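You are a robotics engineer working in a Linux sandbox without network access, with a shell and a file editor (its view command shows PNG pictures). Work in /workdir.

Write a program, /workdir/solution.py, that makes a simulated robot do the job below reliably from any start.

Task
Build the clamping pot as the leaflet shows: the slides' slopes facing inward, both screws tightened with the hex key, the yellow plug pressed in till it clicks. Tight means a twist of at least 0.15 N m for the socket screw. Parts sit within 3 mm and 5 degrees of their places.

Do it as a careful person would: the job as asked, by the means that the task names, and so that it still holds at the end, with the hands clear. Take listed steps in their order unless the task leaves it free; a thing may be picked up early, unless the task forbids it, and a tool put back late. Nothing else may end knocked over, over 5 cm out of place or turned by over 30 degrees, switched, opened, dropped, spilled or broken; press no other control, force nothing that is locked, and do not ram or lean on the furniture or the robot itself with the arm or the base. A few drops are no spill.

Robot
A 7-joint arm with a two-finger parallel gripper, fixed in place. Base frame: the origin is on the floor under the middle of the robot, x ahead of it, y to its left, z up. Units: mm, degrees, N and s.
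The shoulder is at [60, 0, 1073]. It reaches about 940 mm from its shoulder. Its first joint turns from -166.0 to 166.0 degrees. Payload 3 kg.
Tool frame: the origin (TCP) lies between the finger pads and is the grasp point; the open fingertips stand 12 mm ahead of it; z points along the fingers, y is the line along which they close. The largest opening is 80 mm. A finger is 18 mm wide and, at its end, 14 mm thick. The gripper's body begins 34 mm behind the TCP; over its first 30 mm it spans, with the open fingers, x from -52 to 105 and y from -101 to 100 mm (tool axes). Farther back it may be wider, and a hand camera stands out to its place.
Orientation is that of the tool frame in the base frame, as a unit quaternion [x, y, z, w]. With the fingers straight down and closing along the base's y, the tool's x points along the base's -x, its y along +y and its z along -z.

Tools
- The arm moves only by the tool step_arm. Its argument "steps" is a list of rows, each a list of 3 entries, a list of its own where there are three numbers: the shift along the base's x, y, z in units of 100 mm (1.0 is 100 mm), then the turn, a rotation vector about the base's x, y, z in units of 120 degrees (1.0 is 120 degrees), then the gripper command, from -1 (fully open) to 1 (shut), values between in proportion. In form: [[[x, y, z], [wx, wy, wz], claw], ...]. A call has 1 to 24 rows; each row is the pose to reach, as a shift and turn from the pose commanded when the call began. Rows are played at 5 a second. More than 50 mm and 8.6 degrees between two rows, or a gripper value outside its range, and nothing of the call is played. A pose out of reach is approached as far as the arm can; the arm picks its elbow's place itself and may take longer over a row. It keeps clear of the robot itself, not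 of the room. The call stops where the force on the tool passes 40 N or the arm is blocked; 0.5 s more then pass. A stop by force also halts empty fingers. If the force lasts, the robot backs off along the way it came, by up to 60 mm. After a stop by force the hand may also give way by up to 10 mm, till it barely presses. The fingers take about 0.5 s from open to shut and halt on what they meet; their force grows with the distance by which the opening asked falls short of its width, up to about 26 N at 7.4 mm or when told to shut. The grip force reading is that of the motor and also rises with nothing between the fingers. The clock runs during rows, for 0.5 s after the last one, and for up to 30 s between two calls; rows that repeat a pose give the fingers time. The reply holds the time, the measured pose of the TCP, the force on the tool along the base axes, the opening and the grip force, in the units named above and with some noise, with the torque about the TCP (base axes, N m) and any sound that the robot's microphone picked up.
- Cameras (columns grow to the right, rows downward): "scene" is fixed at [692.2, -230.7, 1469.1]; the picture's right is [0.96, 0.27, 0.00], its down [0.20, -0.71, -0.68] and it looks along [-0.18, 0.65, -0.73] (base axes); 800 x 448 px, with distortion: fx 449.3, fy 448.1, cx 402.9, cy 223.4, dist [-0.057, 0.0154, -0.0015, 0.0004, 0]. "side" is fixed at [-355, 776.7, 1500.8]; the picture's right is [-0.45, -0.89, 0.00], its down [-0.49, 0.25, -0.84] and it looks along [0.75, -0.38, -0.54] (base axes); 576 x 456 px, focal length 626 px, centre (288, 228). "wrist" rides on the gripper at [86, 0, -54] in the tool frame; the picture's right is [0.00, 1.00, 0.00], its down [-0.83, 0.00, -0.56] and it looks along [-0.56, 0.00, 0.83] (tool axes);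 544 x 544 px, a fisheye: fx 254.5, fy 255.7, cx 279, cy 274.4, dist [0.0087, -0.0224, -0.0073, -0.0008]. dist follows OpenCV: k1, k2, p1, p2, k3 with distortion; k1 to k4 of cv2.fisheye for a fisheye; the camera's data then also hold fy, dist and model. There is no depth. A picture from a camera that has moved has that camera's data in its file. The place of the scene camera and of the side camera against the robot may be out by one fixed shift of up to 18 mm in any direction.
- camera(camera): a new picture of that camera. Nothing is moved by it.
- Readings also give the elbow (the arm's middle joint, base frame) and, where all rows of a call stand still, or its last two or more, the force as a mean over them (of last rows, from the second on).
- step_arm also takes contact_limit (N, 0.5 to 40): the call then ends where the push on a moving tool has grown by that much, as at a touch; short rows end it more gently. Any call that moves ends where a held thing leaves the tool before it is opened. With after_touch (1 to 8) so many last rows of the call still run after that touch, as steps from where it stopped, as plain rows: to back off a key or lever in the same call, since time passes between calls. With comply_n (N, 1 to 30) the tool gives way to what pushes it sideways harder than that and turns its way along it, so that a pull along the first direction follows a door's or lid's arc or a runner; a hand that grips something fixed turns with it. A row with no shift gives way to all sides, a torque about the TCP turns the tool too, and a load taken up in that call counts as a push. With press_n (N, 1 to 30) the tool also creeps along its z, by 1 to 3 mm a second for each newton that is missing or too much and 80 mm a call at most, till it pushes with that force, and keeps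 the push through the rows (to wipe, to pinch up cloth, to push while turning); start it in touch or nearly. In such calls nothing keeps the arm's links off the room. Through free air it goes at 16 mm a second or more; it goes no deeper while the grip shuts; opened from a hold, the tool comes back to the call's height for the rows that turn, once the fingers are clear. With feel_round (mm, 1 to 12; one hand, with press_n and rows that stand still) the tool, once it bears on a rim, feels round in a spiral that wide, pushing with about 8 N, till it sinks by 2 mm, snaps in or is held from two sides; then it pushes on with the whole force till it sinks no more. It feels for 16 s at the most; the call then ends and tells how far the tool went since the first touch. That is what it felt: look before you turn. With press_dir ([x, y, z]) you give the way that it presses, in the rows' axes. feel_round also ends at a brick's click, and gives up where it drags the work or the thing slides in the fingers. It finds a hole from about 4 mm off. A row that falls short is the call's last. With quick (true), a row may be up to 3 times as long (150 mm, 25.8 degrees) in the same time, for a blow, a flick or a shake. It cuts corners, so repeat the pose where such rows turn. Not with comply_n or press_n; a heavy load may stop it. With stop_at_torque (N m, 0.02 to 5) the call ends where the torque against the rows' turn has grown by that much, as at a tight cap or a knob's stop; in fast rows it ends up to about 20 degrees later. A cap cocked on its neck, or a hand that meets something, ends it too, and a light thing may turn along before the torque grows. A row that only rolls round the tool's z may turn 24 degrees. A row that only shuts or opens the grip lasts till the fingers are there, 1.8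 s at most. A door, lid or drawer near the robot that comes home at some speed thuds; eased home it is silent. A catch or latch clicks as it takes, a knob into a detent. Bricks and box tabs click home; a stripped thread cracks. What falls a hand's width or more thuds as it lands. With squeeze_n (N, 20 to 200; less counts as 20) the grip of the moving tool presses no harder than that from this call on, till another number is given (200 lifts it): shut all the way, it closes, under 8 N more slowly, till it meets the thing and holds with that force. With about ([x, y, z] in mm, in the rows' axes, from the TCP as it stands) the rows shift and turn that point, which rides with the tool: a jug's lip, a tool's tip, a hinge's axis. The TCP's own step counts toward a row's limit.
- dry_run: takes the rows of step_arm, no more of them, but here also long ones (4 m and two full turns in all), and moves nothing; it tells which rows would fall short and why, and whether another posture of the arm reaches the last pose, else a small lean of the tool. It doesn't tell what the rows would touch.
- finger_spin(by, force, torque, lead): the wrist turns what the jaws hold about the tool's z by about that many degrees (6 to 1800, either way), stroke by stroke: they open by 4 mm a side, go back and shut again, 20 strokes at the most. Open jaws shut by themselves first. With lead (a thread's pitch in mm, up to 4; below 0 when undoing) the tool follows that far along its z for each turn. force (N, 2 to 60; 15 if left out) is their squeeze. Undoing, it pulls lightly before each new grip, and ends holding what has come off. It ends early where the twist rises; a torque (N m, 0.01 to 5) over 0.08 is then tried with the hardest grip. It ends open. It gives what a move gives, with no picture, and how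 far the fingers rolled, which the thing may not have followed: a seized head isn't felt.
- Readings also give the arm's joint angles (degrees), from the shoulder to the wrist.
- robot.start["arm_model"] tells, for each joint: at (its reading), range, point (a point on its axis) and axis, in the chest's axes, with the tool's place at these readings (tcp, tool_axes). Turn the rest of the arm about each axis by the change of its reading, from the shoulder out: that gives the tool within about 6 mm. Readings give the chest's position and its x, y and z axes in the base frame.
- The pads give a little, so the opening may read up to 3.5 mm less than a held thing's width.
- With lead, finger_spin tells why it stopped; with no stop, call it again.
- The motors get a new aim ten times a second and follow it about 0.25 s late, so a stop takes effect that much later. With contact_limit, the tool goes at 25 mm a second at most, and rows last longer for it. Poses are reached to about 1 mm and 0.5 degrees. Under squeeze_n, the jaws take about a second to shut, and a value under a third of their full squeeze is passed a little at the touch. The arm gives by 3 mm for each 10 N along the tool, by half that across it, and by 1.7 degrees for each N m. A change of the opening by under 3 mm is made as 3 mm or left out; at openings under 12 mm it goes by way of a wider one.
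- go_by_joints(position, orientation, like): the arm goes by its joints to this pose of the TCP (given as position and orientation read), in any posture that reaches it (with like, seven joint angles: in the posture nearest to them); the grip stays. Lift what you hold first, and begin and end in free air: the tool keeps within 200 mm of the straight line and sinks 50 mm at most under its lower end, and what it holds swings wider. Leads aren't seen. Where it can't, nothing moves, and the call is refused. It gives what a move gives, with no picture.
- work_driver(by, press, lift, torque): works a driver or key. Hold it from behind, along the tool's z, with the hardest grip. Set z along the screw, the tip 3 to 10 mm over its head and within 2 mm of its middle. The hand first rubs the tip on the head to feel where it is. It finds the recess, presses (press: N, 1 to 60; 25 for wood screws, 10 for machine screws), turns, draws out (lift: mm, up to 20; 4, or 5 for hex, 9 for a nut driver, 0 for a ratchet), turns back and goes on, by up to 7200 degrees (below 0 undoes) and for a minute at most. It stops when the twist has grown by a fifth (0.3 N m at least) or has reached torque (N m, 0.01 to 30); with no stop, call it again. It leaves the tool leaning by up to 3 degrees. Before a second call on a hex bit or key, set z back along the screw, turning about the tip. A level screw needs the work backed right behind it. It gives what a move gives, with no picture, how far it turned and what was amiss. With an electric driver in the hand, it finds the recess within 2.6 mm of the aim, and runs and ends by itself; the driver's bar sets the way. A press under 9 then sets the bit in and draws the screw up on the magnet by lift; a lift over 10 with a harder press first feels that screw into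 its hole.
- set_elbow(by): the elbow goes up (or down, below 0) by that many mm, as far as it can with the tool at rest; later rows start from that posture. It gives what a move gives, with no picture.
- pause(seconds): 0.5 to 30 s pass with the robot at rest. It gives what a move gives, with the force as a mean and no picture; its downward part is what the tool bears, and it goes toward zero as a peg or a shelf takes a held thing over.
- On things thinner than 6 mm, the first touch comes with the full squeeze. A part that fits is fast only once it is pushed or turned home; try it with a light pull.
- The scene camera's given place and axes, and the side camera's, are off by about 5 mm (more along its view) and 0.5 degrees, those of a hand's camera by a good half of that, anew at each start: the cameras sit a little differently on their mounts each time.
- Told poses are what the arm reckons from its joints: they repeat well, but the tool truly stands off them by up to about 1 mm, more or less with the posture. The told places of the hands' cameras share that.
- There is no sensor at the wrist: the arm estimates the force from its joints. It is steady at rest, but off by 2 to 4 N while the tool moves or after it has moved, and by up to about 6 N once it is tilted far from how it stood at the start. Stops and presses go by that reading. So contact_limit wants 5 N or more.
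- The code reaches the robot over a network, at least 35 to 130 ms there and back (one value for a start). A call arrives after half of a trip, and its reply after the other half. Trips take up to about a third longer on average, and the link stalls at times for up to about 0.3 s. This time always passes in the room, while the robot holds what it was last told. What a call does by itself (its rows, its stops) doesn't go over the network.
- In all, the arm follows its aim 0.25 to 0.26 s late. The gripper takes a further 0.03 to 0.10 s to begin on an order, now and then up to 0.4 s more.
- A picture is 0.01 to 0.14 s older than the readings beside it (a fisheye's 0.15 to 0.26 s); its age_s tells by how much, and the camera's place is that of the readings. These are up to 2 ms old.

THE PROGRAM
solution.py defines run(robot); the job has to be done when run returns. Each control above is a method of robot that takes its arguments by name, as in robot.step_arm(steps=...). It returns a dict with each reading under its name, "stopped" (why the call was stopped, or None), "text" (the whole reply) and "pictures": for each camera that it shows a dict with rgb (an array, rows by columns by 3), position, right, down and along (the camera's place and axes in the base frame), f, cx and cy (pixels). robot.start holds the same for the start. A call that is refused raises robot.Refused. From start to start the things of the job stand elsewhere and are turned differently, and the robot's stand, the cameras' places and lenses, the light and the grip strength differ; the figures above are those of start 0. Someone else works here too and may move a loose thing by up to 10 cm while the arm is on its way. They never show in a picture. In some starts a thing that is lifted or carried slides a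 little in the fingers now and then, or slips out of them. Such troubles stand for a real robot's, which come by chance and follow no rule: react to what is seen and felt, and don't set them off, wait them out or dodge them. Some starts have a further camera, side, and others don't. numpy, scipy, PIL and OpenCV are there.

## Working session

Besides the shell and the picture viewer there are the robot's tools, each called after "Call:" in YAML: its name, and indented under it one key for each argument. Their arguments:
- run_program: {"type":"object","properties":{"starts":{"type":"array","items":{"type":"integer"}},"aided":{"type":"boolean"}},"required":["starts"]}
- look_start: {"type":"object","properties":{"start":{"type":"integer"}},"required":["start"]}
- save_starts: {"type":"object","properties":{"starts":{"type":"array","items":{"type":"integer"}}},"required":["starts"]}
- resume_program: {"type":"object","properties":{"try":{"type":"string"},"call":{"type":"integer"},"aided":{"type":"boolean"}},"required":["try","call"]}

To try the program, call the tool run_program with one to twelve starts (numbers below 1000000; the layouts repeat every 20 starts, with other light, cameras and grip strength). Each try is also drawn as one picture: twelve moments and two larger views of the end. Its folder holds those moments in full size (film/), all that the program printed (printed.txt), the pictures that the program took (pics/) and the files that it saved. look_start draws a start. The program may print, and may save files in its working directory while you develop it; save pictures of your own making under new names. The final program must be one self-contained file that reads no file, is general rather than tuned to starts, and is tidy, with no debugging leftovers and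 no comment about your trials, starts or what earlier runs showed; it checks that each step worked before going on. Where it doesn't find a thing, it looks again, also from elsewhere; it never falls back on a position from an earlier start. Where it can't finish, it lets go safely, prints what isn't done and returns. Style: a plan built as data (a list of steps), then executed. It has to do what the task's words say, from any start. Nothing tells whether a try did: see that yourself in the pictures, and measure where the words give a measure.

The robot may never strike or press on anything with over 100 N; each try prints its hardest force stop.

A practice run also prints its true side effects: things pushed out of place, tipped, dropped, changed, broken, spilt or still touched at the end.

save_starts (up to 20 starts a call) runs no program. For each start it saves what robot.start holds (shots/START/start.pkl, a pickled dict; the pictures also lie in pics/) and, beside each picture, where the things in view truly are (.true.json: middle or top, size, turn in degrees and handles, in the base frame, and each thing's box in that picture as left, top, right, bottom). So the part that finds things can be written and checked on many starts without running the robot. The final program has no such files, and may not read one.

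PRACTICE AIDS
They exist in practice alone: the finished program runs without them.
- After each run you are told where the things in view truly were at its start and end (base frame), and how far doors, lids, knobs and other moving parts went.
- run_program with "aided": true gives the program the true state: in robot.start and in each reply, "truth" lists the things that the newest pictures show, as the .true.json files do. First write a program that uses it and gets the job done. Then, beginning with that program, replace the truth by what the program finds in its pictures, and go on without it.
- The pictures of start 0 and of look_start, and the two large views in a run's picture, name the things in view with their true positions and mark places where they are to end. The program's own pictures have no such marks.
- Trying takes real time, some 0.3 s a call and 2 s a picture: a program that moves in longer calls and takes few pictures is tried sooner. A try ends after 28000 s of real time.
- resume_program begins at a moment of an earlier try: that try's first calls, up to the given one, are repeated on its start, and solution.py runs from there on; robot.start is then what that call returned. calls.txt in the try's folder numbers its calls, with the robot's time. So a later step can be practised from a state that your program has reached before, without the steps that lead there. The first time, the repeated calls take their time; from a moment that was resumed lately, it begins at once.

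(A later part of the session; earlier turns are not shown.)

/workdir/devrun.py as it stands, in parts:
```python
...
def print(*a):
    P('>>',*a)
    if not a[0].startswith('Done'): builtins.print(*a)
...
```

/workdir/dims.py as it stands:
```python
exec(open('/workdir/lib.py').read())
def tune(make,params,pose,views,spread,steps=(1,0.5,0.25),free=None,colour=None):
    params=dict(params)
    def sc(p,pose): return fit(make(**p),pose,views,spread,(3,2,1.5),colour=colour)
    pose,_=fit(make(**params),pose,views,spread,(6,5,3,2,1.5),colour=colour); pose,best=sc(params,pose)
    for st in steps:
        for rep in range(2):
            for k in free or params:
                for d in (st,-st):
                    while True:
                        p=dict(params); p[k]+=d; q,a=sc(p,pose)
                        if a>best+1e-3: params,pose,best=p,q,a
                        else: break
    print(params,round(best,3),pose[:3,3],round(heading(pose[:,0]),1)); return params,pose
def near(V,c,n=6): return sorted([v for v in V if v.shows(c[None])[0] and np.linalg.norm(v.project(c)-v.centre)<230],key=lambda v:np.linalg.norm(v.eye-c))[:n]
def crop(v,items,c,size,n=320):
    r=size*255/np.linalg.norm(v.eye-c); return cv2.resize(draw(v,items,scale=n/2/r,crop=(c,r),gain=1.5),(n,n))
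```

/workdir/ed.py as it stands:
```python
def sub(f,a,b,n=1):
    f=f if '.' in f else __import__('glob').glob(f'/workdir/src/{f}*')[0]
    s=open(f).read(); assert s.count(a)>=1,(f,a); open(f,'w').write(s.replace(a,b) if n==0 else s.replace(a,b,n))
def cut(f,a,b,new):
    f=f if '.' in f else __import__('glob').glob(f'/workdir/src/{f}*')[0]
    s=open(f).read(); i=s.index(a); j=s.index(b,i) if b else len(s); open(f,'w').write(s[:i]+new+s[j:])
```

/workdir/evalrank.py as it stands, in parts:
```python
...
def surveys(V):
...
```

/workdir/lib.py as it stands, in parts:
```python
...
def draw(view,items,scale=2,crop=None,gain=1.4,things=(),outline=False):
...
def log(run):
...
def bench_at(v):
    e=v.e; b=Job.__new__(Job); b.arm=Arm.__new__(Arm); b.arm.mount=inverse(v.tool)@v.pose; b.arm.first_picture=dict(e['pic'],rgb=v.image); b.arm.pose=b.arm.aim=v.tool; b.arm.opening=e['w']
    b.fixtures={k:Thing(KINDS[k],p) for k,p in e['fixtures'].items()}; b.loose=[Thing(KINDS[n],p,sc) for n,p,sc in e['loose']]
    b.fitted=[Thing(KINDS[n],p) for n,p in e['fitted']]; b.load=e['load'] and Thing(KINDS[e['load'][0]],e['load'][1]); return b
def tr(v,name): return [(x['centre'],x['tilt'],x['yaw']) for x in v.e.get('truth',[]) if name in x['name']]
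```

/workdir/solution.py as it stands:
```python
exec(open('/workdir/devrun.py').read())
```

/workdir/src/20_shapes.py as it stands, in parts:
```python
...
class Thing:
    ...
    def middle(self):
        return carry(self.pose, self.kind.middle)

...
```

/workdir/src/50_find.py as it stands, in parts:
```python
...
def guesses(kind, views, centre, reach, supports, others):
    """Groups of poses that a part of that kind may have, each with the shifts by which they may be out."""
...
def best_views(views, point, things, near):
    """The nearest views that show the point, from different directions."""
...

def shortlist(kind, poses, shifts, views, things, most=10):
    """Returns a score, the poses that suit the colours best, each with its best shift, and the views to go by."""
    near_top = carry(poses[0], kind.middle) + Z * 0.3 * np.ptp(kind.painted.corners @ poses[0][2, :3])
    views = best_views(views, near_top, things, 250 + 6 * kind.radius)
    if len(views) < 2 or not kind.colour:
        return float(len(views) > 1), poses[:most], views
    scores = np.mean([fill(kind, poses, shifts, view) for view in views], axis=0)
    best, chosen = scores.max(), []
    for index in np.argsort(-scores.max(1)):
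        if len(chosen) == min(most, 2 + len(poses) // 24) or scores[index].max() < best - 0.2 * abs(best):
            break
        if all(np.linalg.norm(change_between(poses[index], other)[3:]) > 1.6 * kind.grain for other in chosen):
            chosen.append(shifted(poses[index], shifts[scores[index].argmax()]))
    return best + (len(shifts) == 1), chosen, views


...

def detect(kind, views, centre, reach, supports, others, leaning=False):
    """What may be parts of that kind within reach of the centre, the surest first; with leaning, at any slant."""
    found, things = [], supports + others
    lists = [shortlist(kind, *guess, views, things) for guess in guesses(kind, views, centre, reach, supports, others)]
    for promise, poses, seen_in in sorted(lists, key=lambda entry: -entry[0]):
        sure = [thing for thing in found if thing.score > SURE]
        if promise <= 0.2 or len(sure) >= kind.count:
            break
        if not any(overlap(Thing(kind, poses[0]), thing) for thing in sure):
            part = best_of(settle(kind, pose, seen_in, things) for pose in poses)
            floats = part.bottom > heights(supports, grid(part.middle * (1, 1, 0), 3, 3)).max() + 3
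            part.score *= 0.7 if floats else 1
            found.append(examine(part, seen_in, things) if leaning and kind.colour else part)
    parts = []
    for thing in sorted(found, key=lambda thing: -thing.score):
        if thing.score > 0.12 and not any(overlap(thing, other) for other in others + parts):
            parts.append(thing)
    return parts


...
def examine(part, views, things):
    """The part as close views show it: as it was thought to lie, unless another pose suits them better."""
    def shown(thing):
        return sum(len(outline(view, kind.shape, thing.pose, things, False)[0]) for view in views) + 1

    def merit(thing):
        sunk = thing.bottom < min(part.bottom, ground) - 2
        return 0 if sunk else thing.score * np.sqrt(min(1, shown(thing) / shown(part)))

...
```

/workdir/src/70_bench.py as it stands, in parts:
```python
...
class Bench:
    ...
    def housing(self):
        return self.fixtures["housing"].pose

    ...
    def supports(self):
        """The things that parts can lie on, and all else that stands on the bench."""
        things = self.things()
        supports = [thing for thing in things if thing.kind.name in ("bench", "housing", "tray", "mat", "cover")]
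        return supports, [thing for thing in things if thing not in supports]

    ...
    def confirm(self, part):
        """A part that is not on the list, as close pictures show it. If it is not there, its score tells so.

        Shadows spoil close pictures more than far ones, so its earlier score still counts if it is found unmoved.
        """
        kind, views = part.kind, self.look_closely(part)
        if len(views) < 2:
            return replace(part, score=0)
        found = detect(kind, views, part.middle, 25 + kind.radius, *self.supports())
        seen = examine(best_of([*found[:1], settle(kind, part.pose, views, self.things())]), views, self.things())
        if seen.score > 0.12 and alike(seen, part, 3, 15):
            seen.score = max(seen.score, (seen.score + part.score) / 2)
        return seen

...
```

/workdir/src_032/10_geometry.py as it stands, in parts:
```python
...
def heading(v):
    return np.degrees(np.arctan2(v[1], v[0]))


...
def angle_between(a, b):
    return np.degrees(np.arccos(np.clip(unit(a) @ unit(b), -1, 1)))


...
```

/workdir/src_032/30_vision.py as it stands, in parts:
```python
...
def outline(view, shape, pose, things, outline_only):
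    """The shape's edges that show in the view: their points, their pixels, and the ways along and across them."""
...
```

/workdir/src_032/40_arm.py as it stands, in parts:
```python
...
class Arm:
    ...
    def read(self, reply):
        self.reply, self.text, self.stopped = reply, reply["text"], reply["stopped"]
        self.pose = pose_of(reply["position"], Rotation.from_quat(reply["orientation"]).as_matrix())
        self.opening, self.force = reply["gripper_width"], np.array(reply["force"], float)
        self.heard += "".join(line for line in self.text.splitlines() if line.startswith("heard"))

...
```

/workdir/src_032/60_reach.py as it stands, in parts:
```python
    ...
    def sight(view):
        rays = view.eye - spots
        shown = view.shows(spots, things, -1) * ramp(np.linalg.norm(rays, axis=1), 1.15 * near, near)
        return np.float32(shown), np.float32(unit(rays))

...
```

```bash
cd /workdir; python3 - <<'E'
from ed import *
sub('50','def shortlist(kind, poses, shifts, views, things, most=10):','def shortlist(kind, poses, shifts, views, things, few=2):')
sub('50','return float(len(views) > 1), poses[:most], views','return float(len(views) > 1), poses, views')
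sub('50','if len(chosen) == min(most, 2 + len(poses) // 24) or scores[index].max() < best - 0.2 * abs(best):','if len(chosen) == min(10, few + len(poses) // 24) or scores[index].max() < best - 0.1 * few * abs(best):')
sub('50','''def detect(kind, views, centre, reach, supports, others, leaning=False):
    """What may be parts of that kind within reach of the centre, the surest first; with leaning, at any slant."""
    found, things = [], supports + others
    lists = [shortlist(kind, *guess, views, things) for guess in guesses(kind, views, centre, reach, supports, others)]
''','''def detect(kind, views, centre, reach, supports, others, thorough):
    """What may be parts of that kind within reach of the centre, the surest first.

    If thorough, it also tries poses that suit the colours less, as they do in a shadow, and poses that lean.
    """
    found, things = [], supports + others
    lists = [shortlist(kind, *guess, views, things, 8 if thorough else 2)
             for guess in guesses(kind, views, centre, reach, supports, others)]
''')
sub('50','if leaning and kind.colour else part)','if thorough and kind.colour else part)')
sub('70','found = detect(kind, views, part.middle, 25 + kind.radius, *self.supports())','found = detect(kind, views, part.middle, 25 + kind.radius, *self.supports(), False)')
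E
grep -n "shortlist\|detect(" src/*.py
cat > /tmp/a.py <<'E'
exec(open('/workdir/evalplan.py').read().split("if __name__")[0])
k=KINDS['bush']
for run,c,spans in (('033_start161',np.array([603,290,770.]),((25,42),(42,63),(63,89),(92,120))),('033_start168',np.array([635,470,755.]),((29,47),(47,68),(75,101),(107,134)))):
  V=log(run)
  for lo,hi in spans:
    views=V[lo:hi]
    b=bench_at(V[hi]); b.loose=[t for t in b.loose if t.kind is not k]
    for leaning in (True,):
        t0=time.time(); found=detect(k,views,b.housing[:3,3],420,*b.supports(),leaning)
        print(run,lo,leaning,[(t.middle.round().tolist(),float(round(t.score,2)),round(angle_between(t.pose[:3,2],Z)),round(heading(t.pose[:,2]))) for t in found],'%.1fs'%(time.time()-t0))
E
python3 /tmp/a.py
```

```text
src/50_find.py:270:def shortlist(kind, poses, shifts, views, things, few=2):
src/50_find.py:305:def detect(kind, views, centre, reach, supports, others, thorough):
src/50_find.py:311:    lists = [shortlist(kind, *guess, views, things, 8 if thorough else 2)
src/50_find.py:351:    rough = shortlist(kind, at(part.middle, rotations[::1 + len(rotations) // 120]), wide, views, things)[1][0]
src/50_find.py:352:    return shortlist(kind, at(carry(rough, kind.middle), rotations), box(near, near, near), views, things)[1]
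src/70_bench.py:204:        found = detect(kind, views, part.middle, 25 + kind.radius, *self.supports(), False)
src/70_bench.py:223:            found = detect(kind, self.views, self.housing[:3, 3], 420, *self.supports(), thorough) if missing else []
033_start161 25 True [([603.0, 290.0, 770.0], 0.31, 124, 73)] 6.1s
033_start161 42 True [([603.0, 290.0, 771.0], 0.44, 122, 74)] 22.4s
033_start161 63 True [([603.0, 290.0, 771.0], 0.45, 124, 73)] 8.1s
033_start161 92 True [([603.0, 290.0, 770.0], 0.38, 127, 72)] 7.9s
033_start168 29 True [([636.0, 469.0, 756.0], 0.36, 89, 64)] 6.1s
033_start168 47 True [([635.0, 469.0, 755.0], 0.45, 90, 64)] 23.3s
033_start168 75 True [([630.0, 454.0, 755.0], 0.12, 91, 141)] 2.3s
033_start168 107 True [([601.0, 581.0, 767.0], 0.15, 90, 74), ([634.0, 452.0, 755.0], 0.12, 90, 84)] 7.6s
```

```bash
cd /workdir; python3 - <<'E'
from ed import *
sub('50','return float(len(views) > 1), poses, views','return float(len(views) > 1), poses[:10], views')
sub('70','found = detect(kind, views, part.middle, 25 + kind.radius, *self.supports(), False)','found = detect(kind, views, part.middle, 25 + kind.radius, *self.supports(), part.score < LIKELY)')
E
cat > /tmp/a.py <<'E'
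exec(open('/workdir/evalplan.py').read().split("if __name__")[0])
k=KINDS['bush']
for run in ('033_start161','033_start168'):
  V=log(run); idx=[i for i,e in enumerate(V.raw) if 'confirm' in e['tag'] and i>30]
  groups=[[x for _,x in g] for _,g in itertools.groupby(enumerate(idx),key=lambda p:(p[1]-p[0],'choose' in V.raw[p[1]]['tag']))]
  for g in groups:
    views=[V[i] for i in g]; T=tr(views[0],'bush') or tr(views[-1],'bush')
    if not T: continue
    c=np.array(T[0][0]); b=bench_at(views[0]); b.loose=[t for t in b.loose if t.kind is not k]
    for th in (False,True):
        t0=time.process_time(); found=detect(k,views,c+(5,5,0),25+k.radius,*b.supports(),th)
        print(run,g,th,[((t.middle-c).round().tolist(),float(round(t.score,2)),round(angle_between(t.pose[:3,2],Z)),round(heading(t.pose[:,2]))) for t in found],'%.1fs'%(time.process_time()-t0))
E
python3 /tmp/a.py; cat evalstock.py | head -40
```

```text
033_start161 [90, 91] False [] 0.5s
033_start161 [90, 91] True [([2.0, -1.0, -0.0], 0.26, 120, 80)] 2.9s
033_start168 [68, 69, 70] False [([-1.0, -1.0, -0.0], 0.44, 91, 62)] 0.3s
033_start168 [68, 69, 70] True [([-1.0, -1.0, -0.0], 0.44, 91, 62)] 1.6s
033_start168 [71, 72, 73] False [([-1.0, -0.0, -0.0], 0.41, 91, 61)] 0.3s
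033_start168 [71, 72, 73] True [([-1.0, -0.0, -0.0], 0.41, 91, 61)] 1.5s
033_start168 [101, 102, 103] False [([0.0, 0.0, -0.0], 0.31, 91, 49)] 0.3s
033_start168 [101, 102, 103] True [([0.0, 0.0, -0.0], 0.31, 91, 49)] 1.5s
033_start168 [104, 105, 106] False [([1.0, -1.0, 1.0], 0.29, 89, 49)] 0.2s
033_start168 [104, 105, 106] True [([1.0, -1.0, 1.0], 0.29, 89, 49)] 1.4s
033_start168 [134, 135, 136] False [([12.0, 10.0, 0.0], 0.24, 90, -45)] 0.2s
033_start168 [134, 135, 136] True [([12.0, 10.0, 0.0], 0.24, 90, -45)] 1.1s
033_start168 [167, 168, 169] False [([1.0, -2.0, 1.0], 0.33, 90, 48)] 0.2s
033_start168 [167, 168, 169] True [([1.0, -2.0, 1.0], 0.33, 90, 48)] 1.4s
033_start168 [170, 171, 172] False [([1.0, -2.0, 1.0], 0.34, 90, 49)] 0.4s
033_start168 [170, 171, 172] True [([1.0, -2.0, 1.0], 0.34, 90, 49)] 2.7s
033_start168 [205, 206, 207] False [([1.0, -1.0, 1.0], 0.31, 89, 49)] 0.3s
033_start168 [205, 206, 207] True [([1.0, -1.0, 1.0], 0.31, 89, 49)] 1.5s
033_start168 [208, 209, 210] False [([1.0, -1.0, 1.0], 0.3, 89, 50)] 0.2s
033_start168 [208, 209, 210] True [([1.0, -1.0, 1.0], 0.3, 89, 50)] 1.5s
exec(open('/workdir/lib.py').read())
from multiprocessing import Pool
cv2.setNumThreads(1)
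names=sys.argv[2].split(',') if len(sys.argv)>2 else TALL_PARTS+SMALL_PARTS
def first_survey(run):
    if run.startswith('017'):
        b,V=dataset(run); return b.fixtures,b.views,b.loose
    V=log(run); n=next(i for i,e in enumerate(V.raw) if 'survey' not in e['tag'] and 'scan' not in e['tag'] and 'calibrate' not in e['tag'] and 'find_housing' not in e['tag'] or 'confirm' in e['tag'])
    b=bench_at(V[n]); return b.fixtures,V[1:n],b.loose
def one(run):
    s=int(run.split('start')[1]); F,V,L=first_survey(run); lines=[]; t0=time.time()
    sup=[t for k,t in F.items() if k in('bench','housing','tray','mat')]; others=[t for t in F.values() if t not in sup]
    for t in L:
        if t.kind.name not in names: (sup if t.kind.name=='cover' else others).append(t)
    for n in names:
        k=KINDS[n]; f=detect(k,V,F['housing'].pose[:3,3],420,sup,others); T=true(s,n if n!='key' else 'hex')[:k.count]; out=[]; hit=set()
        for th in f[:k.count+2]:
            e=[np.linalg.norm(np.array(t['centre'])-th.middle) for t in T]; ok=not e or min(e)<8
            if e and ok: hit.add(np.argmin(e))
            out.append(f'{th.score*100:.0f}'+('' if ok else f'X{th.rest}'))
        lines.append(n[:3]+' '+' '.join(out)+' MISS'*(len(T)-len(hit))); (sup if n=='cover' else others).extend(f[:k.count])
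    return f'{s} {len(V)}v {time.time()-t0:.0f}s '+' | '.join(lines)
if __name__=='__main__':
  runs=sorted(d.split('/')[-1] for p in sys.argv[1].split(',') for d in glob.glob(f'/workdir/runs/{p}*') if glob.glob(d+'/*.pkl'))
  with Pool(2) as p:
    for l in p.imap(one,runs): print(l,flush=True)
```

```bash
cd /workdir; sed -i "s/420,sup,others); T=true/420,sup,others,*eval(sys.argv[3] if len(sys.argv)>3 else '()')); T=true/" evalstock.py; ALL=cover,key,plug,bush,slide,spring,screw; SRC=src_032 python3 evalstock.py 033,030 $ALL > /tmp/old.txt; python3 evalstock.py 033,030 $ALL "(False,)" > /tmp/new.txt; paste -d'\n' /tmp/old.txt /tmp/new.txt | cut -c1-170
```

```text
135 21v 13s cov 77 | key 70 | plu 87 | bus 68 | sli 81 81 75 75 | spr 75 70 70 66 | scr 79 79
135 21v 12s cov 77 | key 70 | plu 87 | bus 68 | sli 81 81 75 75 | spr 75 70 70 66 | scr 79 79
136 19v 12s cov 74 | key 71 | plu 48 | bus 68 | sli 77 75 75 72 | spr 69 66 65 64 | scr 82 79
136 19v 12s cov 74 | key 71 | plu 48 | bus 68 | sli 77 75 75 72 | spr 69 66 64 64 | scr 82 79
137 21v 11s cov 77 | key 79 | plu 83 | bus 64 | sli 75 69 69 66 | spr 72 71 70 70 | scr 78 65
137 21v 13s cov 77 | key 79 | plu 83 | bus 64 | sli 74 69 69 66 | spr 72 71 70 70 | scr 78 65
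139 20v 12s cov 75 | key 64 | plu 89 | bus 59 | sli 77 76 75 75 | spr 73 72 70 66 | scr 85 80
139 20v 14s cov 75 | key 64 | plu 89 | bus 59 | sli 77 76 75 75 | spr 73 72 72 66 | scr 85 80
140 21v 11s cov 82 | key 66 | plu 88 | bus 68 | sli 80 78 72 72 | spr 74 73 70 65 | scr 79 68
140 21v 12s cov 82 | key 66 | plu 88 | bus 68 | sli 80 78 72 72 | spr 74 73 70 65 | scr 79 68
141 21v 12s cov 78 | key 74 | plu 86 | bus 60 26X1 | sli 83 81 75 69 | spr 70 67 60 58 | scr 77 69
141 21v 14s cov 78 | key 74 | plu 86 | bus 60 | sli 83 81 75 69 | spr 70 67 60 58 | scr 77 69
142 22v 9s cov 70 | key 55 | plu 79 | bus 58 | sli 73 68 68 66 | spr 70 66 65 63 | scr 82 76
142 22v 11s cov 70 | key 55 | plu 79 | bus 58 | sli 72 68 68 66 | spr 68 66 65 63 | scr 82 76
143 20v 8s cov 80 | key 66 | plu 87 | bus 59 | sli 78 75 72 71 | spr 65 64 62 61 | scr 85 79
143 20v 11s cov 80 | key 66 | plu 87 | bus 59 | sli 78 75 72 71 | spr 65 64 62 61 | scr 85 79
144 18v 10s cov 73 | key 70 | plu 87 | bus 59 | sli 78 72 71 71 | spr 71 67 64 61 | scr 82 79
144 18v 12s cov 73 | key 70 | plu 87 | bus 59 | sli 78 72 71 71 | spr 71 67 64 61 | scr 82 79
145 22v 10s cov 77 | key 79 | plu 93 | bus 65 | sli 74 70 68 65 | spr 78 73 69 68 | scr 86 65
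145 22v 13s cov 77 | key 79 | plu 93 | bus 65 | sli 74 70 68 65 | spr 78 73 69 68 | scr 86 65
146 21v 10s cov 72 | key 61X0 MISS | plu 92 | bus 69 | sli 72 72 70 65 | spr 76 66 58 53 | scr 83 80
146 21v 11s cov 72 | key 61X0 MISS | plu 92 | bus 69 | sli 72 72 70 66 | spr 76 66 58 53 | scr 83 80
154 21v 11s cov 68 | key 60 | plu 87 | bus 63 | sli 75 68 65 64 | spr 68 58 57 54 | scr 77 71
154 21v 11s cov 68 | key 60 | plu 87 | bus 63 | sli 75 69 65 64 | spr 68 58 57 54 | scr 77 71
159 20v 13s cov 69 | key 56 | plu 81 | bus 63 | sli 77 75 73 73 | spr 69 69 69 64 | scr 72 70
159 20v 13s cov 69 | key 56 | plu 81 | bus 63 | sli 77 75 73 73 | spr 69 69 69 64 | scr 72 70
160 19v 10s cov 78 | key 65 | plu 88 | bus 66 | sli 77 75 75 71 | spr 75 71 70 69 | scr 83 73
160 19v 10s cov 78 | key 65 | plu 88 | bus 66 | sli 77 75 75 71 | spr 75 71 70 69 | scr 83 73
161 20v 12s cov 77 | key 72 | plu 89 | bus 58 | sli 81 74 71 68 | spr 82 78 78 75 | scr 78 67
161 20v 12s cov 77 | key 72 | plu 89 | bus 58 | sli 81 74 71 68 | spr 82 78 78 75 | scr 85 67
162 23v 15s cov 70 | key 44 | plu 76 | bus 45 | sli 67 63 63 58 | spr 62 61 55 52 | scr 72 65
162 23v 15s cov 70 | key 44 | plu 76 | bus 50 | sli 66 63 63 58 | spr 62 61 55 52 | scr 72 65
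163 19v 10s cov 74 | key 70 | plu 84 | bus 60 | sli 79 79 78 73 | spr 66 65 65 63 | scr 90 83
163 19v 11s cov 74 | key 70 | plu 84 | bus 60 | sli 79 79 78 73 | spr 66 65 65 63 | scr 90 83
164 19v 15s cov 76 | key 67 | plu 88 | bus 58 | sli 85 75 70 61 22X4 | spr 67 65 62 57 | scr 86 75
164 19v 17s cov 76 | key 67 | plu 88 | bus 58 | sli 85 75 70 61 22X4 | spr 67 65 62 57 | scr 86 75
165 20v 16s cov 73 | key 81 | plu 90 | bus 54 | sli 68 66 55 38X0 27X4 15X4 MISS | spr 67 65 63 63 | scr 77 63
165 20v 19s cov 73 | key 81 | plu 90 | bus 54 | sli 68 66 55 38X0 27X4 15X4 MISS | spr 67 65 63 63 | scr 73 58 15X0
166 21v 10s cov 73 | key 62X0 MISS | plu 88 | bus 70 | sli 76 71 70 66 | spr 71 69 65 60 | scr 82 79
166 21v 12s cov 73 | key 62X0 MISS | plu 88 | bus 70 | sli 76 71 70 66 | spr 71 69 65 60 | scr 82 79
167 21v 10s cov 76 | key 75 | plu 86 | bus 56 | sli 84 72 68 65 | spr 68 68 61 60 | scr 79 73
167 21v 12s cov 76 | key 75 | plu 86 | bus 56 | sli 84 72 68 65 | spr 68 68 61 60 | scr 79 73
168 24v 11s cov 67 | key 70 | plu 92 | bus 61 | sli 76 74 73 73 | spr 60 59 57 56 | scr 77 58 14X0
168 24v 13s cov 67 | key 70 | plu 92 | bus 61 | sli 76 74 73 73 | spr 60 59 57 56 | scr 77 58
169 20v 10s cov 76 | key 79 | plu 89 | bus 66 | sli 77 77 73 72 | spr 70 66 63 62 | scr 89 81
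169 20v 12s cov 76 | key 79 | plu 89 | bus 66 | sli 77 77 73 72 | spr 70 66 63 62 | scr 89 81
170 21v 8s cov 78 | key 65 | plu 88 | bus 58 | sli 84 80 75 71 | spr 74 73 71 66 | scr 87 81
170 21v 12s cov 78 | key 65 | plu 88 | bus 58 | sli 84 80 75 71 | spr 74 73 71 66 | scr 87 81
```

```bash
cd /workdir; cat > /tmp/ph.py <<'E'
exec(open('/workdir/evalrank.py').read().split("def one")[0])
def one(run):
    V=log(run); out=[]; S=surveys(V); s=S[-1]
    views=[V[i] for i in s]; b=bench_at(V[s[-1]+1]); H=b.housing[:3,3]; t0=time.process_time()
    for name in ('bush','screw','slide','spring','plug','key','cover'):
        k=KINDS[name]; r=[]
        for th in (False,True):
            t1=time.process_time(); f=detect(k,views,H,420,*b.supports(),th); r.append(' '.join('%.0f'%(100*t.score) for t in f[:3]))
        out.append(f'{name[:3]} {r[0]}/{r[1]} ({time.process_time()-t1:.0f}s)')
    return f'{run[-3:]} f{len(b.fitted)} '+' | '.join(out)
if __name__=='__main__':
    runs=sorted(r.split('/')[-2] for r in glob.glob('/workdir/runs/0[23][0-9]_*/log.pkl') if r.split('/')[-2][:3] in sys.argv[1].split(','))
    with Pool(2) as p:
        for l in p.imap(one,runs): print(l,flush=True)
E
timeout 570 python3 /tmp/ph.py 033
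```

```text
159 f0 bus 63/63 18 18 (8s) | scr /20 (16s) | sli / (29s) | spr / (1s) | plu / (16s) | key / (0s) | cov / (9s)
160 f12 bus / (4s) | scr 83/83 24 23 (8s) | sli / (1s) | spr / (0s) | plu / (1s) | key / (0s) | cov / (4s)
161 f0 bus /39 (8s) | scr 12/12 (18s) | sli / (20s) | spr / (6s) | plu / (12s) | key / (1s) | cov /61 (12s)
162 f10 bus 19/19 (11s) | scr /36 (10s) | sli / (34s) | spr / (10s) | plu / (9s) | key / (0s) | cov / (4s)
163 f0 bus 60/60 (9s) | scr /35 35 (14s) | sli / (12s) | spr / (3s) | plu / (9s) | key / (0s) | cov / (4s)
164 f3 bus /16 (11s) | scr / (13s) | sli 78/78 (22s) | spr / (4s) | plu / (10s) | key / (0s) | cov / (8s)
165 f0 bus / (10s) | scr 15/15 (12s) | sli 68 66 55/68 68 55 (23s) | spr / (4s) | plu / (7s) | key / (0s) | cov /93 (5s)
166 f0 bus 70/70 (2s) | scr 13/48 13 (11s) | sli / (19s) | spr / (4s) | plu / (15s) | key / (0s) | cov / (4s)
167 f6 bus / (3s) | scr 13/15 (8s) | sli / (34s) | spr 76/76 (3s) | plu / (12s) | key / (0s) | cov / (4s)
168 f0 bus 13/30 (7s) | scr 31 12/93 31 12 (14s) | sli / (23s) | spr / (1s) | plu / (9s) | key / (0s) | cov / (8s)
169 f4 bus 14/14 (5s) | scr /13 (8s) | sli 78/78 (22s) | spr / (2s) | plu / (9s) | key / (0s) | cov / (7s)
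170 f0 bus 58/58 18 17 (9s) | scr /33 13 (12s) | sli / (24s) | spr / (3s) | plu / (10s) | key / (0s) | cov / (4s)
```

```bash
cd /workdir; cat > /tmp/a.py <<'E'
exec(open('/workdir/evalrank.py').read().split("def one")[0])
ims=[]
for run,name in (('033_start161','cover'),('033_start168','screw'),('033_start166','screw'),('033_start163','screw'),('033_start162','screw')):
    V=log(run); s=surveys(V)[-1]; views=[V[i] for i in s]; b=bench_at(V[s[-1]+1]); H=b.housing[:3,3]; k=KINDS[name]
    f=detect(k,views,H,420,*b.supports(),True); t=f[0]; things=b.things()
    vs=best_views(views,t.middle,(),400)
    print(run,name,t.middle.round(),'%.2f'%t.score,round(angle_between(t.pose[:3,2],Z)),[len(outline(v,k.shape,t.pose,things,True)[0]) for v in vs],[len(outline(v,k.shape,t.pose,(),True)[0]) for v in vs])
    row=[cv2.resize(draw(v,[(k.shape,t.pose)],scale=3,crop=(t.middle,40 if name=='screw' else 130),gain=1.5,things=things),(200,200)) for v in vs]
    ims.append(np.hstack(row+[row[0]*0]*(4-len(row))))
cv2.imwrite('/tmp/b.png',np.vstack(ims))
E
python3 /tmp/a.py
```

```text
033_start161 cover [728. 280. 779.] 0.61 3 [0, 20, 3, 21] [81, 153, 150, 155]
033_start168 screw [603. 349. 759.] 0.93 117 [1, 10, 3, 7] [104, 106, 92, 105]
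033_start166 screw [591. 343. 750.] 0.48 95 [19, 23, 33, 35] [106, 105, 107, 108]
033_start163 screw [693. 383. 792.] 0.35 84 [16, 16, 20, 16] [101, 100, 104, 106]
033_start162 screw [452. 407. 748.] 0.36 80 [18, 45, 44, 46] [106, 106, 105, 104]
```

```bash
cd /workdir; python3 - <<'E'
from ed import *
sub('50','''            found.append(examine(part, seen_in, things) if thorough and kind.colour else part)''','''            rival = examine(part, seen_in, things) if thorough and kind.colour else part
            found.append(rival if shown(rival, seen_in, things) > 0.65 * shown(rival, seen_in, ()) else part)''')
sub('50','''def detect(kind,''','''def shown(part, views, things):
    """How much of the part's edges the things leave in sight."""
    return sum(len(outline(view, part.shape, part.pose, things, False)[0]) for view in views) + 1


def detect(kind,''')
sub('50','''    def shown(thing):
        return sum(len(outline(view, kind.shape, thing.pose, things, False)[0]) for view in views) + 1

''','')
sub('50','''thing.score * np.sqrt(min(1, shown(thing) / shown(part)))''','''thing.score * np.sqrt(min(1, shown(thing, views, things) / shown(part, views, things)))''')
E
timeout 570 python3 /tmp/ph.py 033
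```

```text
159 f0 bus 63/63 18 18 (9s) | scr /20 (16s) | sli / (30s) | spr / (1s) | plu / (15s) | key / (0s) | cov / (8s)
160 f12 bus / (4s) | scr 83/83 (8s) | sli / (0s) | spr / (0s) | plu / (1s) | key / (0s) | cov / (4s)
161 f0 bus /39 (9s) | scr 12/12 (18s) | sli / (19s) | spr / (6s) | plu / (11s) | key / (1s) | cov / (12s)
162 f10 bus 19/19 (10s) | scr / (9s) | sli / (29s) | spr / (10s) | plu / (8s) | key / (0s) | cov / (4s)
163 f0 bus 60/60 (8s) | scr / (13s) | sli / (11s) | spr / (2s) | plu / (9s) | key / (0s) | cov / (4s)
164 f3 bus /13 (11s) | scr / (12s) | sli 78/78 (20s) | spr / (3s) | plu / (9s) | key / (0s) | cov / (7s)
165 f0 bus / (9s) | scr 15/15 (11s) | sli 68 66 55/68 68 55 (20s) | spr / (3s) | plu / (11s) | key / (0s) | cov / (8s)
166 f0 bus 70/70 (2s) | scr 13/13 (11s) | sli / (17s) | spr / (4s) | plu / (13s) | key / (0s) | cov / (4s)
167 f6 bus / (9s) | scr 13/15 (8s) | sli / (30s) | spr 76/76 (5s) | plu / (11s) | key / (0s) | cov / (4s)
168 f0 bus 13/30 (7s) | scr 31 12/31 12 (12s) | sli / (22s) | spr / (1s) | plu / (9s) | key / (0s) | cov / (8s)
169 f4 bus 14/14 (5s) | scr /13 (8s) | sli 78/78 (24s) | spr / (2s) | plu / (9s) | key / (0s) | cov / (7s)
170 f0 bus 58/58 18 17 (10s) | scr /13 (11s) | sli / (23s) | spr / (3s) | plu / (10s) | key / (0s) | cov / (4s)
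```

```bash
cd /workdir; echo '{"run":"033_start161","view":26,"code":"j.known=False"}' > resume.json; sed -n 76,82p runs/033_start161/calls.txt | cut -c1-150; sed -n 89,94p runs/033_start168/calls.txt | cut -c1-150
```

```text
76 130.5 s dry_run
77 132.3 s step_arm
78 133.3 s step_arm
79 136.4 s step_arm
80 136.5 s dry_run
81 139.3 s step_arm
82 139.4 s camera
89 150.7 s dry_run
90 152.8 s step_arm
91 153.7 s step_arm
92 156.6 s step_arm
93 156.7 s dry_run
94 160.1 s step_arm
```

Call:
resume_program:
  try: "033_start161"
  call: 78
  aided: true

```text
start 161: the program ran to its end; ended at 1846 s after 864 calls; force stops 0; side effects: none; picture: runs/034_start161/film.png
truly, at the start (base frame, mm): pot housing middle [569.0, 396.0, 762.0], turned -44.0 degrees; bronze slide middle [399.0, 607.0, 760.0], turned -44.0 degrees; die spring middle [394.0, 462.0, 760.0], turned 47.0 degrees; bronze slide middle [340.0, 571.0, 748.0], turned 41.0 degrees; die spring middle [428.0, 499.0, 760.0], turned 47.0 degrees; bronze slide middle [419.0, 575.0, 760.0], turned -43.0 degrees; die spring middle [462.0, 536.0, 760.0], turned 47.0 degrees; bronze slide middle [510.0, 509.0, 748.0], turned 61.0 degrees; die spring middle [495.0, 572.0, 760.0], turned 47.0 degrees; centre bush middle [631.0, 249.0, 779.0], turned -45.0 degrees; pot cover middle [727.0, 281.0, 780.0], turned -45.0 degrees; dowel pin middle [651.0, 329.0, 755.0], turned 143.0 degrees; dowel pin middle [590.0, 56.0, 755.0], turned 175.0 degrees; socket screw middle [522.0, 197.0, 745.0], turned 51.0 degrees; socket screw middle [798.0, 227.0, 745.0], turned -73.0 degrees; chip plug middle [635.0, 119.0, 766.0], turned -45.0 degrees
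truly, at the end (base frame, mm): pot housing middle [569.0, 396.0, 762.0], turned -44.0 degrees; bronze slide middle [587.0, 378.0, 785.0], turned -44.0 degrees; die spring middle [536.0, 362.0, 785.0], turned -44.0 degrees; bronze slide middle [587.0, 414.0, 785.0], turned 45.0 degrees; die spring middle [534.0, 430.0, 785.0], turned 46.0 degrees; bronze slide middle [551.0, 377.0, 785.0], turned -134.0 degrees; die spring middle [603.0, 362.0, 785.0], turned 46.0 degrees; bronze slide middle [550.0, 414.0, 785.0], turned 136.0 degrees; die spring middle [601.0, 430.0, 785.0], turned 136.0 degrees; centre bush middle [569.0, 395.0, 787.0], turned -42.0 degrees; pot cover middle [569.0, 396.0, 800.0], turned -44.0 degrees; dowel pin middle [615.0, 396.0, 787.0], turned 10.0 degrees; dowel pin middle [523.0, 395.0, 787.0], turned 128.0 degrees; socket screw middle [568.0, 442.0, 794.0], turned 24.0 degrees; socket screw middle [570.0, 350.0, 794.0], turned 172.0 degrees; chip plug middle [569.0, 396.0, 818.0], turned -30.0 degrees
Mishap: the camera lost sight of the bush.
```

```bash
cd /workdir; head -30 runs/034_start161/dev.txt | cut -c1-200; echo '{"run":"033_start168","view":30,"code":"j.known=False"}' > resume.json
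```

```text
[205 c54 #17]    examine: other pose 0.39>0.07 [-4.7, -2.1, 15.6] lean 122
[237 c63 #20]    examine: other pose 0.32>0.05 [-1.8, -5.6, 13.8] lean 119
[237 c63 #20]    examine: other pose 0.35>0.05 [-1.8, -10.9, 4.4] lean 123
[237 c63 #20]    examine: other pose 0.35>0.07 [-8.4, -8.0, 16.1] lean 121
[237 c63 #20] confirm bush [603.0, 289.7, 769.6] 1 0.37 [0.3, 1.1, 0.5] lean 121 [-0.3, -0.7, -0.1]
[237 c63 #20] survey 6 cov0:75 key0:79 plu0:87 sli2:82 sli0:71 sli3:71 sli0:68 spr0:77 spr0:69 spr0:67 spr0:66 scr0:71 scr0:70 pin0:69 pin0:49 bus1:37
[237 c63 #20] >> Done: find the parts.
[251 c72 #23]    examine: other pose 0.37>0.06 [-2.3, -2.9, 16.5] lean 122
[251 c72 #23] confirm bush [603.3, 290.7, 770.1] 1 0.37 [-0.3, 0.4, 0.5] lean 122 [-0.0, -1.1, -0.6]
[251 c73 #23] move -28/4 -> 30/-0 w 30 42.0 cost 3.0  ways 1
[257 c77 #24]    close_on bush 0.15 [0.8, -0.6, -0.4] [0.0, -0.0, 0.0] False
[257 c77 #24] >> Mishap: the camera lost sight of the bush.
[258 c78 #24] >> Done: free the hand.
[270 c88 #27]    examine: other pose 0.31>0.06 [-1.1, -4.7, 14.1] lean 120
[270 c88 #27] confirm bush [603.0, 291.1, 770.6] 1 0.37 [0.2, -0.2, -0.4] lean 123 [-0.2, -0.9, -0.2]
[270 c89 #27] move -27/4 -> 30/-0 w 30 42.0 cost 3.0  ways 1
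[280 c94 #28]    close_on bush 0.11 [0.9, -0.1, -0.5] [0.0, -0.0, 0.0] False
[287 c96 #28]   closed to 29.3
[287 c96 #28] took w 29.3 29.3 [0.4, 0.0, -0.7]
[292 c100 #28]   held bush true-believed(tool) [0.7, 0.1, -0.4] tilt 0 180 w 29.3
[292 c100 #29]    see 0.90 [0.1, -0.1, 0.1, 0.0, 0.0, -0.0]
[296 c102 #29] let go at [0.1, 0.1, 18.3] F [1.4, 1.1, 1.2] w 29.3
[311 c114 #32]    fit_part bush 0.62 [0.2, 0.3, 1.5] [0.0, 1.0, -0.0] ('true', [0.3, -0.4, 0.7], 0)
[311 c114 #32] >> Done: put the bush into the bore.
[321 c123 #35] confirm slide [419.4, 575.1, 759.9] 0 0.71 [-0.4, -0.4, 0.1] lean 0 [0.0, 0.2, 0.0]
[321 c124 #35] move -0/-0 -> -0/-0 w 16 28.0 cost 1.1  ways 1
[328 c128 #36]    close_on slide 0.71 [0.8, -0.1, 0.0] [-0.0, 0.0, 0.0] False
[335 c130 #36]   closed to 15.0
[335 c130 #36] took w 15.0 15.0 [-0.6, 0.0, -0.6]
[340 c134 #36]   held slide true-believed(tool) [-0.8, -0.0, -0.3] tilt 0 0 w 15.0
```

Call:
resume_program:
  try: "033_start168"
  call: 91
  aided: true

```text
start 168: the program ran to its end; ended at 1780 s after 826 calls; force stops 0; side effects: none; picture: runs/035_start168/film.png
truly, at the start (base frame, mm): pot housing middle [543.0, 525.0, 762.0], turned 74.0 degrees; bronze slide middle [334.0, 627.0, 760.0], turned -41.0 degrees; die spring middle [378.0, 589.0, 760.0], turned 49.0 degrees; bronze slide middle [367.0, 664.0, 760.0], turned -41.0 degrees; die spring middle [411.0, 626.0, 760.0], turned 49.0 degrees; bronze slide middle [400.0, 694.0, 760.0], turned 126.0 degrees; die spring middle [443.0, 664.0, 760.0], turned 49.0 degrees; bronze slide middle [325.0, 699.0, 748.0], turned -92.0 degrees; die spring middle [476.0, 702.0, 760.0], turned 49.0 degrees; centre bush middle [632.0, 391.0, 779.0], turned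 -45.0 degrees; pot cover middle [727.0, 423.0, 780.0], turned -45.0 degrees; dowel pin middle [563.0, 332.0, 761.0], turned -45.0 degrees; dowel pin middle [644.0, 212.0, 755.0], turned -166.0 degrees; socket screw middle [565.0, 275.0, 745.0], turned -173.0 degrees; socket screw middle [622.0, 335.0, 763.0], turned -45.0 degrees; chip plug middle [635.0, 260.0, 766.0], turned -45.0 degrees
truly, at the end (base frame, mm): pot housing middle [543.0, 525.0, 762.0], turned 74.0 degrees; bronze slide middle [535.0, 500.0, 785.0], turned -106.0 degrees; die spring middle [497.0, 538.0, 785.0], turned 74.0 degrees; bronze slide middle [568.0, 518.0, 785.0], turned -16.0 degrees; die spring middle [555.0, 571.0, 785.0], turned -16.0 degrees; bronze slide middle [549.0, 550.0, 785.0], turned 74.0 degrees; die spring middle [530.0, 479.0, 785.0], turned -16.0 degrees; bronze slide middle [518.0, 532.0, 785.0], turned 164.0 degrees; die spring middle [589.0, 513.0, 786.0], turned -106.0 degrees; centre bush middle [543.0, 525.0, 787.0], turned 29.0 degrees; pot cover middle [542.0, 526.0, 800.0], turned 74.0 degrees; dowel pin middle [565.0, 485.0, 787.0], turned -141.0 degrees; socket screw middle [502.0, 503.0, 794.0], turned 108.0 degrees; socket screw middle [583.0, 548.0, 794.0], turned -103.0 degrees; chip plug middle [542.0, 526.0, 818.0], turned -17.0 degrees; orange hex key middle [674.0, 298.0, 799.0], turned 45.0 degrees
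```

```bash
cd /workdir; head -28 runs/035_start168/dev.txt | cut -c1-180; rm resume.json; sh build.sh; cat build.sh; wc -l solution.py; python3 -m pyflakes solution.py 2>&1 | head; awk 'length>120' solution.py | head; diff good_032.py solution.py; cp solution.py cand_036.py
```

```text
[248 c65 #21] confirm bush [635.4, 469.0, 755.8] 1 0.41 [-1.1, 0.8, -0.7] lean 90 [0.7, 0.1, -0.1]
[248 c65 #21] survey 6 cov0:64 key0:60 plu0:77 sli3:75 sli0:68 sli0:67 sli0:64 spr0:72 spr0:70 spr0:64 spr0:63 scr2:76 scr0:73 pin0:77 pin0:70 bus1:41
[248 c65 #21] >> Done: find the parts.
[259 c74 #24] confirm bush [634.3, 469.9, 755.1] 1 0.40 [0.8, -0.5, 0.8] lean 89 [-0.1, 0.6, -0.8]
[259 c75 #24] move 0/-1 -> 0/0 w 30 42.0 cost 0.8 stage ways 1
[274 c80 #25]    close_on bush 0.41 [1.2, -0.3, 0.0] [-0.0, 0.0, 1.0] False
[280 c82 #25]   closed to 30.0
[280 c82 #25] took w 30.0 30.0 [-0.2, 0.0, 0.0]
[289 c87 #25] let go at [71.8, -160.0, -28.3] F [-2.7, 1.6, -0.3] w 30.0
[303 c99 #28] confirm bush [354.7, 500.1, 755.1] 1 0.83 [-1.1, 0.7, 0.2] lean 90 [-0.7, 0.1, -0.2]
[303 c100 #28] move 50/0 -> -40/-0 w 30 42.0 cost 5.4  ways 1
[315 c105 #29]    close_on bush 0.84 [-0.0, -0.3, -0.0] [-0.0, -0.0, 0.0] False
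[321 c107 #29]   closed to 29.2
[321 c107 #29] took w 29.2 29.2 [-0.3, 0.0, 0.2]
[331 c112 #29]   held bush true-believed(tool) [0.1, 0.8, 0.2] tilt 180 0 w 29.2
[331 c112 #30]    see 0.83 [1.2, 0.2, -0.9, -0.1, 0.0, 0.1]
[334 c114 #30]   STOP stopped in row 6: the force on the tool changed by as much a |  F [-4.2, -1.8, -0.4] w 29.2 at [-0.0, 1.2, -1.4]
[340 c115 #30]   STOP stopped in row 4: it sank and bears again, or is held from t | the tool went since the first touch: [-0.7, -1.1, 0.2] F [-2.8, -1.8, -0.7] w 29.2 at [0.4, 0.5
[340 c115 #30] let go at [0.4, 0.5, -12.2] F [-2.8, -1.8, -0.7] w 29.2
[347 c119 #30]    raise_elbow [27.5, 41.5, 25.6, 104.1, 70.2, 5.1, -102.5]
[357 c128 #33]    fit_part bush 0.48 [0.0, 0.1, 1.0] [1.0, 2.0, -2.0] ('true', [0.2, -1.1, -0.5], 180)
[357 c128 #33] >> Done: put the bush into the bore.
[367 c137 #36] confirm slide [334.8, 626.8, 760.8] 0 0.69 [-0.2, -0.5, -0.3] lean 1 [-0.6, 0.7, -0.5]
[367 c138 #36] move 1/-0 -> 0/-0 w 16 28.0 cost 1.1  ways 1
[377 c142 #37]    close_on slide 0.80 [0.0, -0.1, 0.0] [-0.0, -0.0, -1.0] False
[383 c144 #37]   closed to 15.2
[383 c144 #37] took w 15.2 15.2 [-0.1, 0.0, 0.3]
[388 c148 #37]   held slide true-believed(tool) [-0.9, 0.5, -0.4] tilt 1 0 w 15.2
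#!/bin/sh
cat /workdir/src/*.py > /workdir/solution.py
2202 solution.py
python3.13: No module named pyflakes
453c453
<          pinches=[Pinch(Y, 30, patch(BUSH, [0], [0], [1, 29]))]),
---
>          pinches=[Pinch(Y, 30, patch(BUSH, [0], [0], [1, 29])), Pinch(Z, 30, ring(12.8, 72, (0, 0, 15)))]),
1043c1043
<     seen = votes(views, points + Z * carry(flat, kind.middle)[2], colour_at(kind.colour), things, 340)
---
>     seen = votes(views, points + Z * carry(flat, kind.middle)[2], colour_at(kind.colour), things, 340, 1)
1046c1046
<     score = spot(seen, size / step, (1.3 * size + 6) / step)
---
>     score = spot(seen ** 1.5, size / step, (1.3 * size + 6) / step)
1133c1133
< def shortlist(kind, poses, shifts, views, things, most=10):
---
> def shortlist(kind, poses, shifts, views, things, few=2):
1138c1138
<         return float(len(views) > 1), poses[:most], views
---
>         return float(len(views) > 1), poses[:10], views
1142c1142
<         if len(chosen) == min(most, 2 + len(poses) // 24) or scores[index].max() < best - 0.2 * abs(best):
---
>         if len(chosen) == min(10, few + len(poses) // 24) or scores[index].max() < best - 0.1 * few * abs(best):
1168,1169c1168,1177
< def detect(kind, views, centre, reach, supports, others):
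<     """What may be parts of that kind within reach of the centre, the surest first."""
---
> def shown(part, views, things):
>     """How much of the part's edges the things leave in sight."""
>     return sum(len(outline(view, part.shape, part.pose, things, False)[0]) for view in views) + 1
> 
> 
> def detect(kind, views, centre, reach, supports, others, thorough):
>     """What may be parts of that kind within reach of the centre, the surest first.
> 
>     If thorough, it also tries poses that suit the colours less, as they do in a shadow, and poses that lean.
>     """
1171c1179,1180
<     lists = [shortlist(kind, *guess, views, things) for guess in guesses(kind, views, centre, reach, supports, others)]
---
>     lists = [shortlist(kind, *guess, views, things, 8 if thorough else 2)
>              for guess in guesses(kind, views, centre, reach, supports, others)]
1179c1188,1190
<             found.append(replace(part, score=part.score * (0.7 if floats else 1)))
---
>             part.score *= 0.7 if floats else 1
>             rival = examine(part, seen_in, things) if thorough and kind.colour else part
>             found.append(rival if shown(rival, seen_in, things) > 0.65 * shown(rival, seen_in, ()) else part)
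1215,1217d1225
<     def shown(thing):
<         return sum(len(outline(view, kind.shape, thing.pose, things, False)[0]) for view in views) + 1
< 
1220c1228
<         return 0 if sunk else thing.score * np.sqrt(min(1, shown(thing) / shown(part)))
---
>         return 0 if sunk else thing.score * np.sqrt(min(1, shown(thing, views, things) / shown(part, views, things)))
1714c1722
<         found = detect(kind, views, part.middle, 25 + kind.radius, *self.supports())
---
>         found = detect(kind, views, part.middle, 25 + kind.radius, *self.supports(), part.score < LIKELY)
1733c1741
<             found = detect(kind, self.views, self.housing[:3, 3], 420, *self.supports()) if missing else []
---
>             found = detect(kind, self.views, self.housing[:3, 3], 420, *self.supports(), thorough) if missing else []
```

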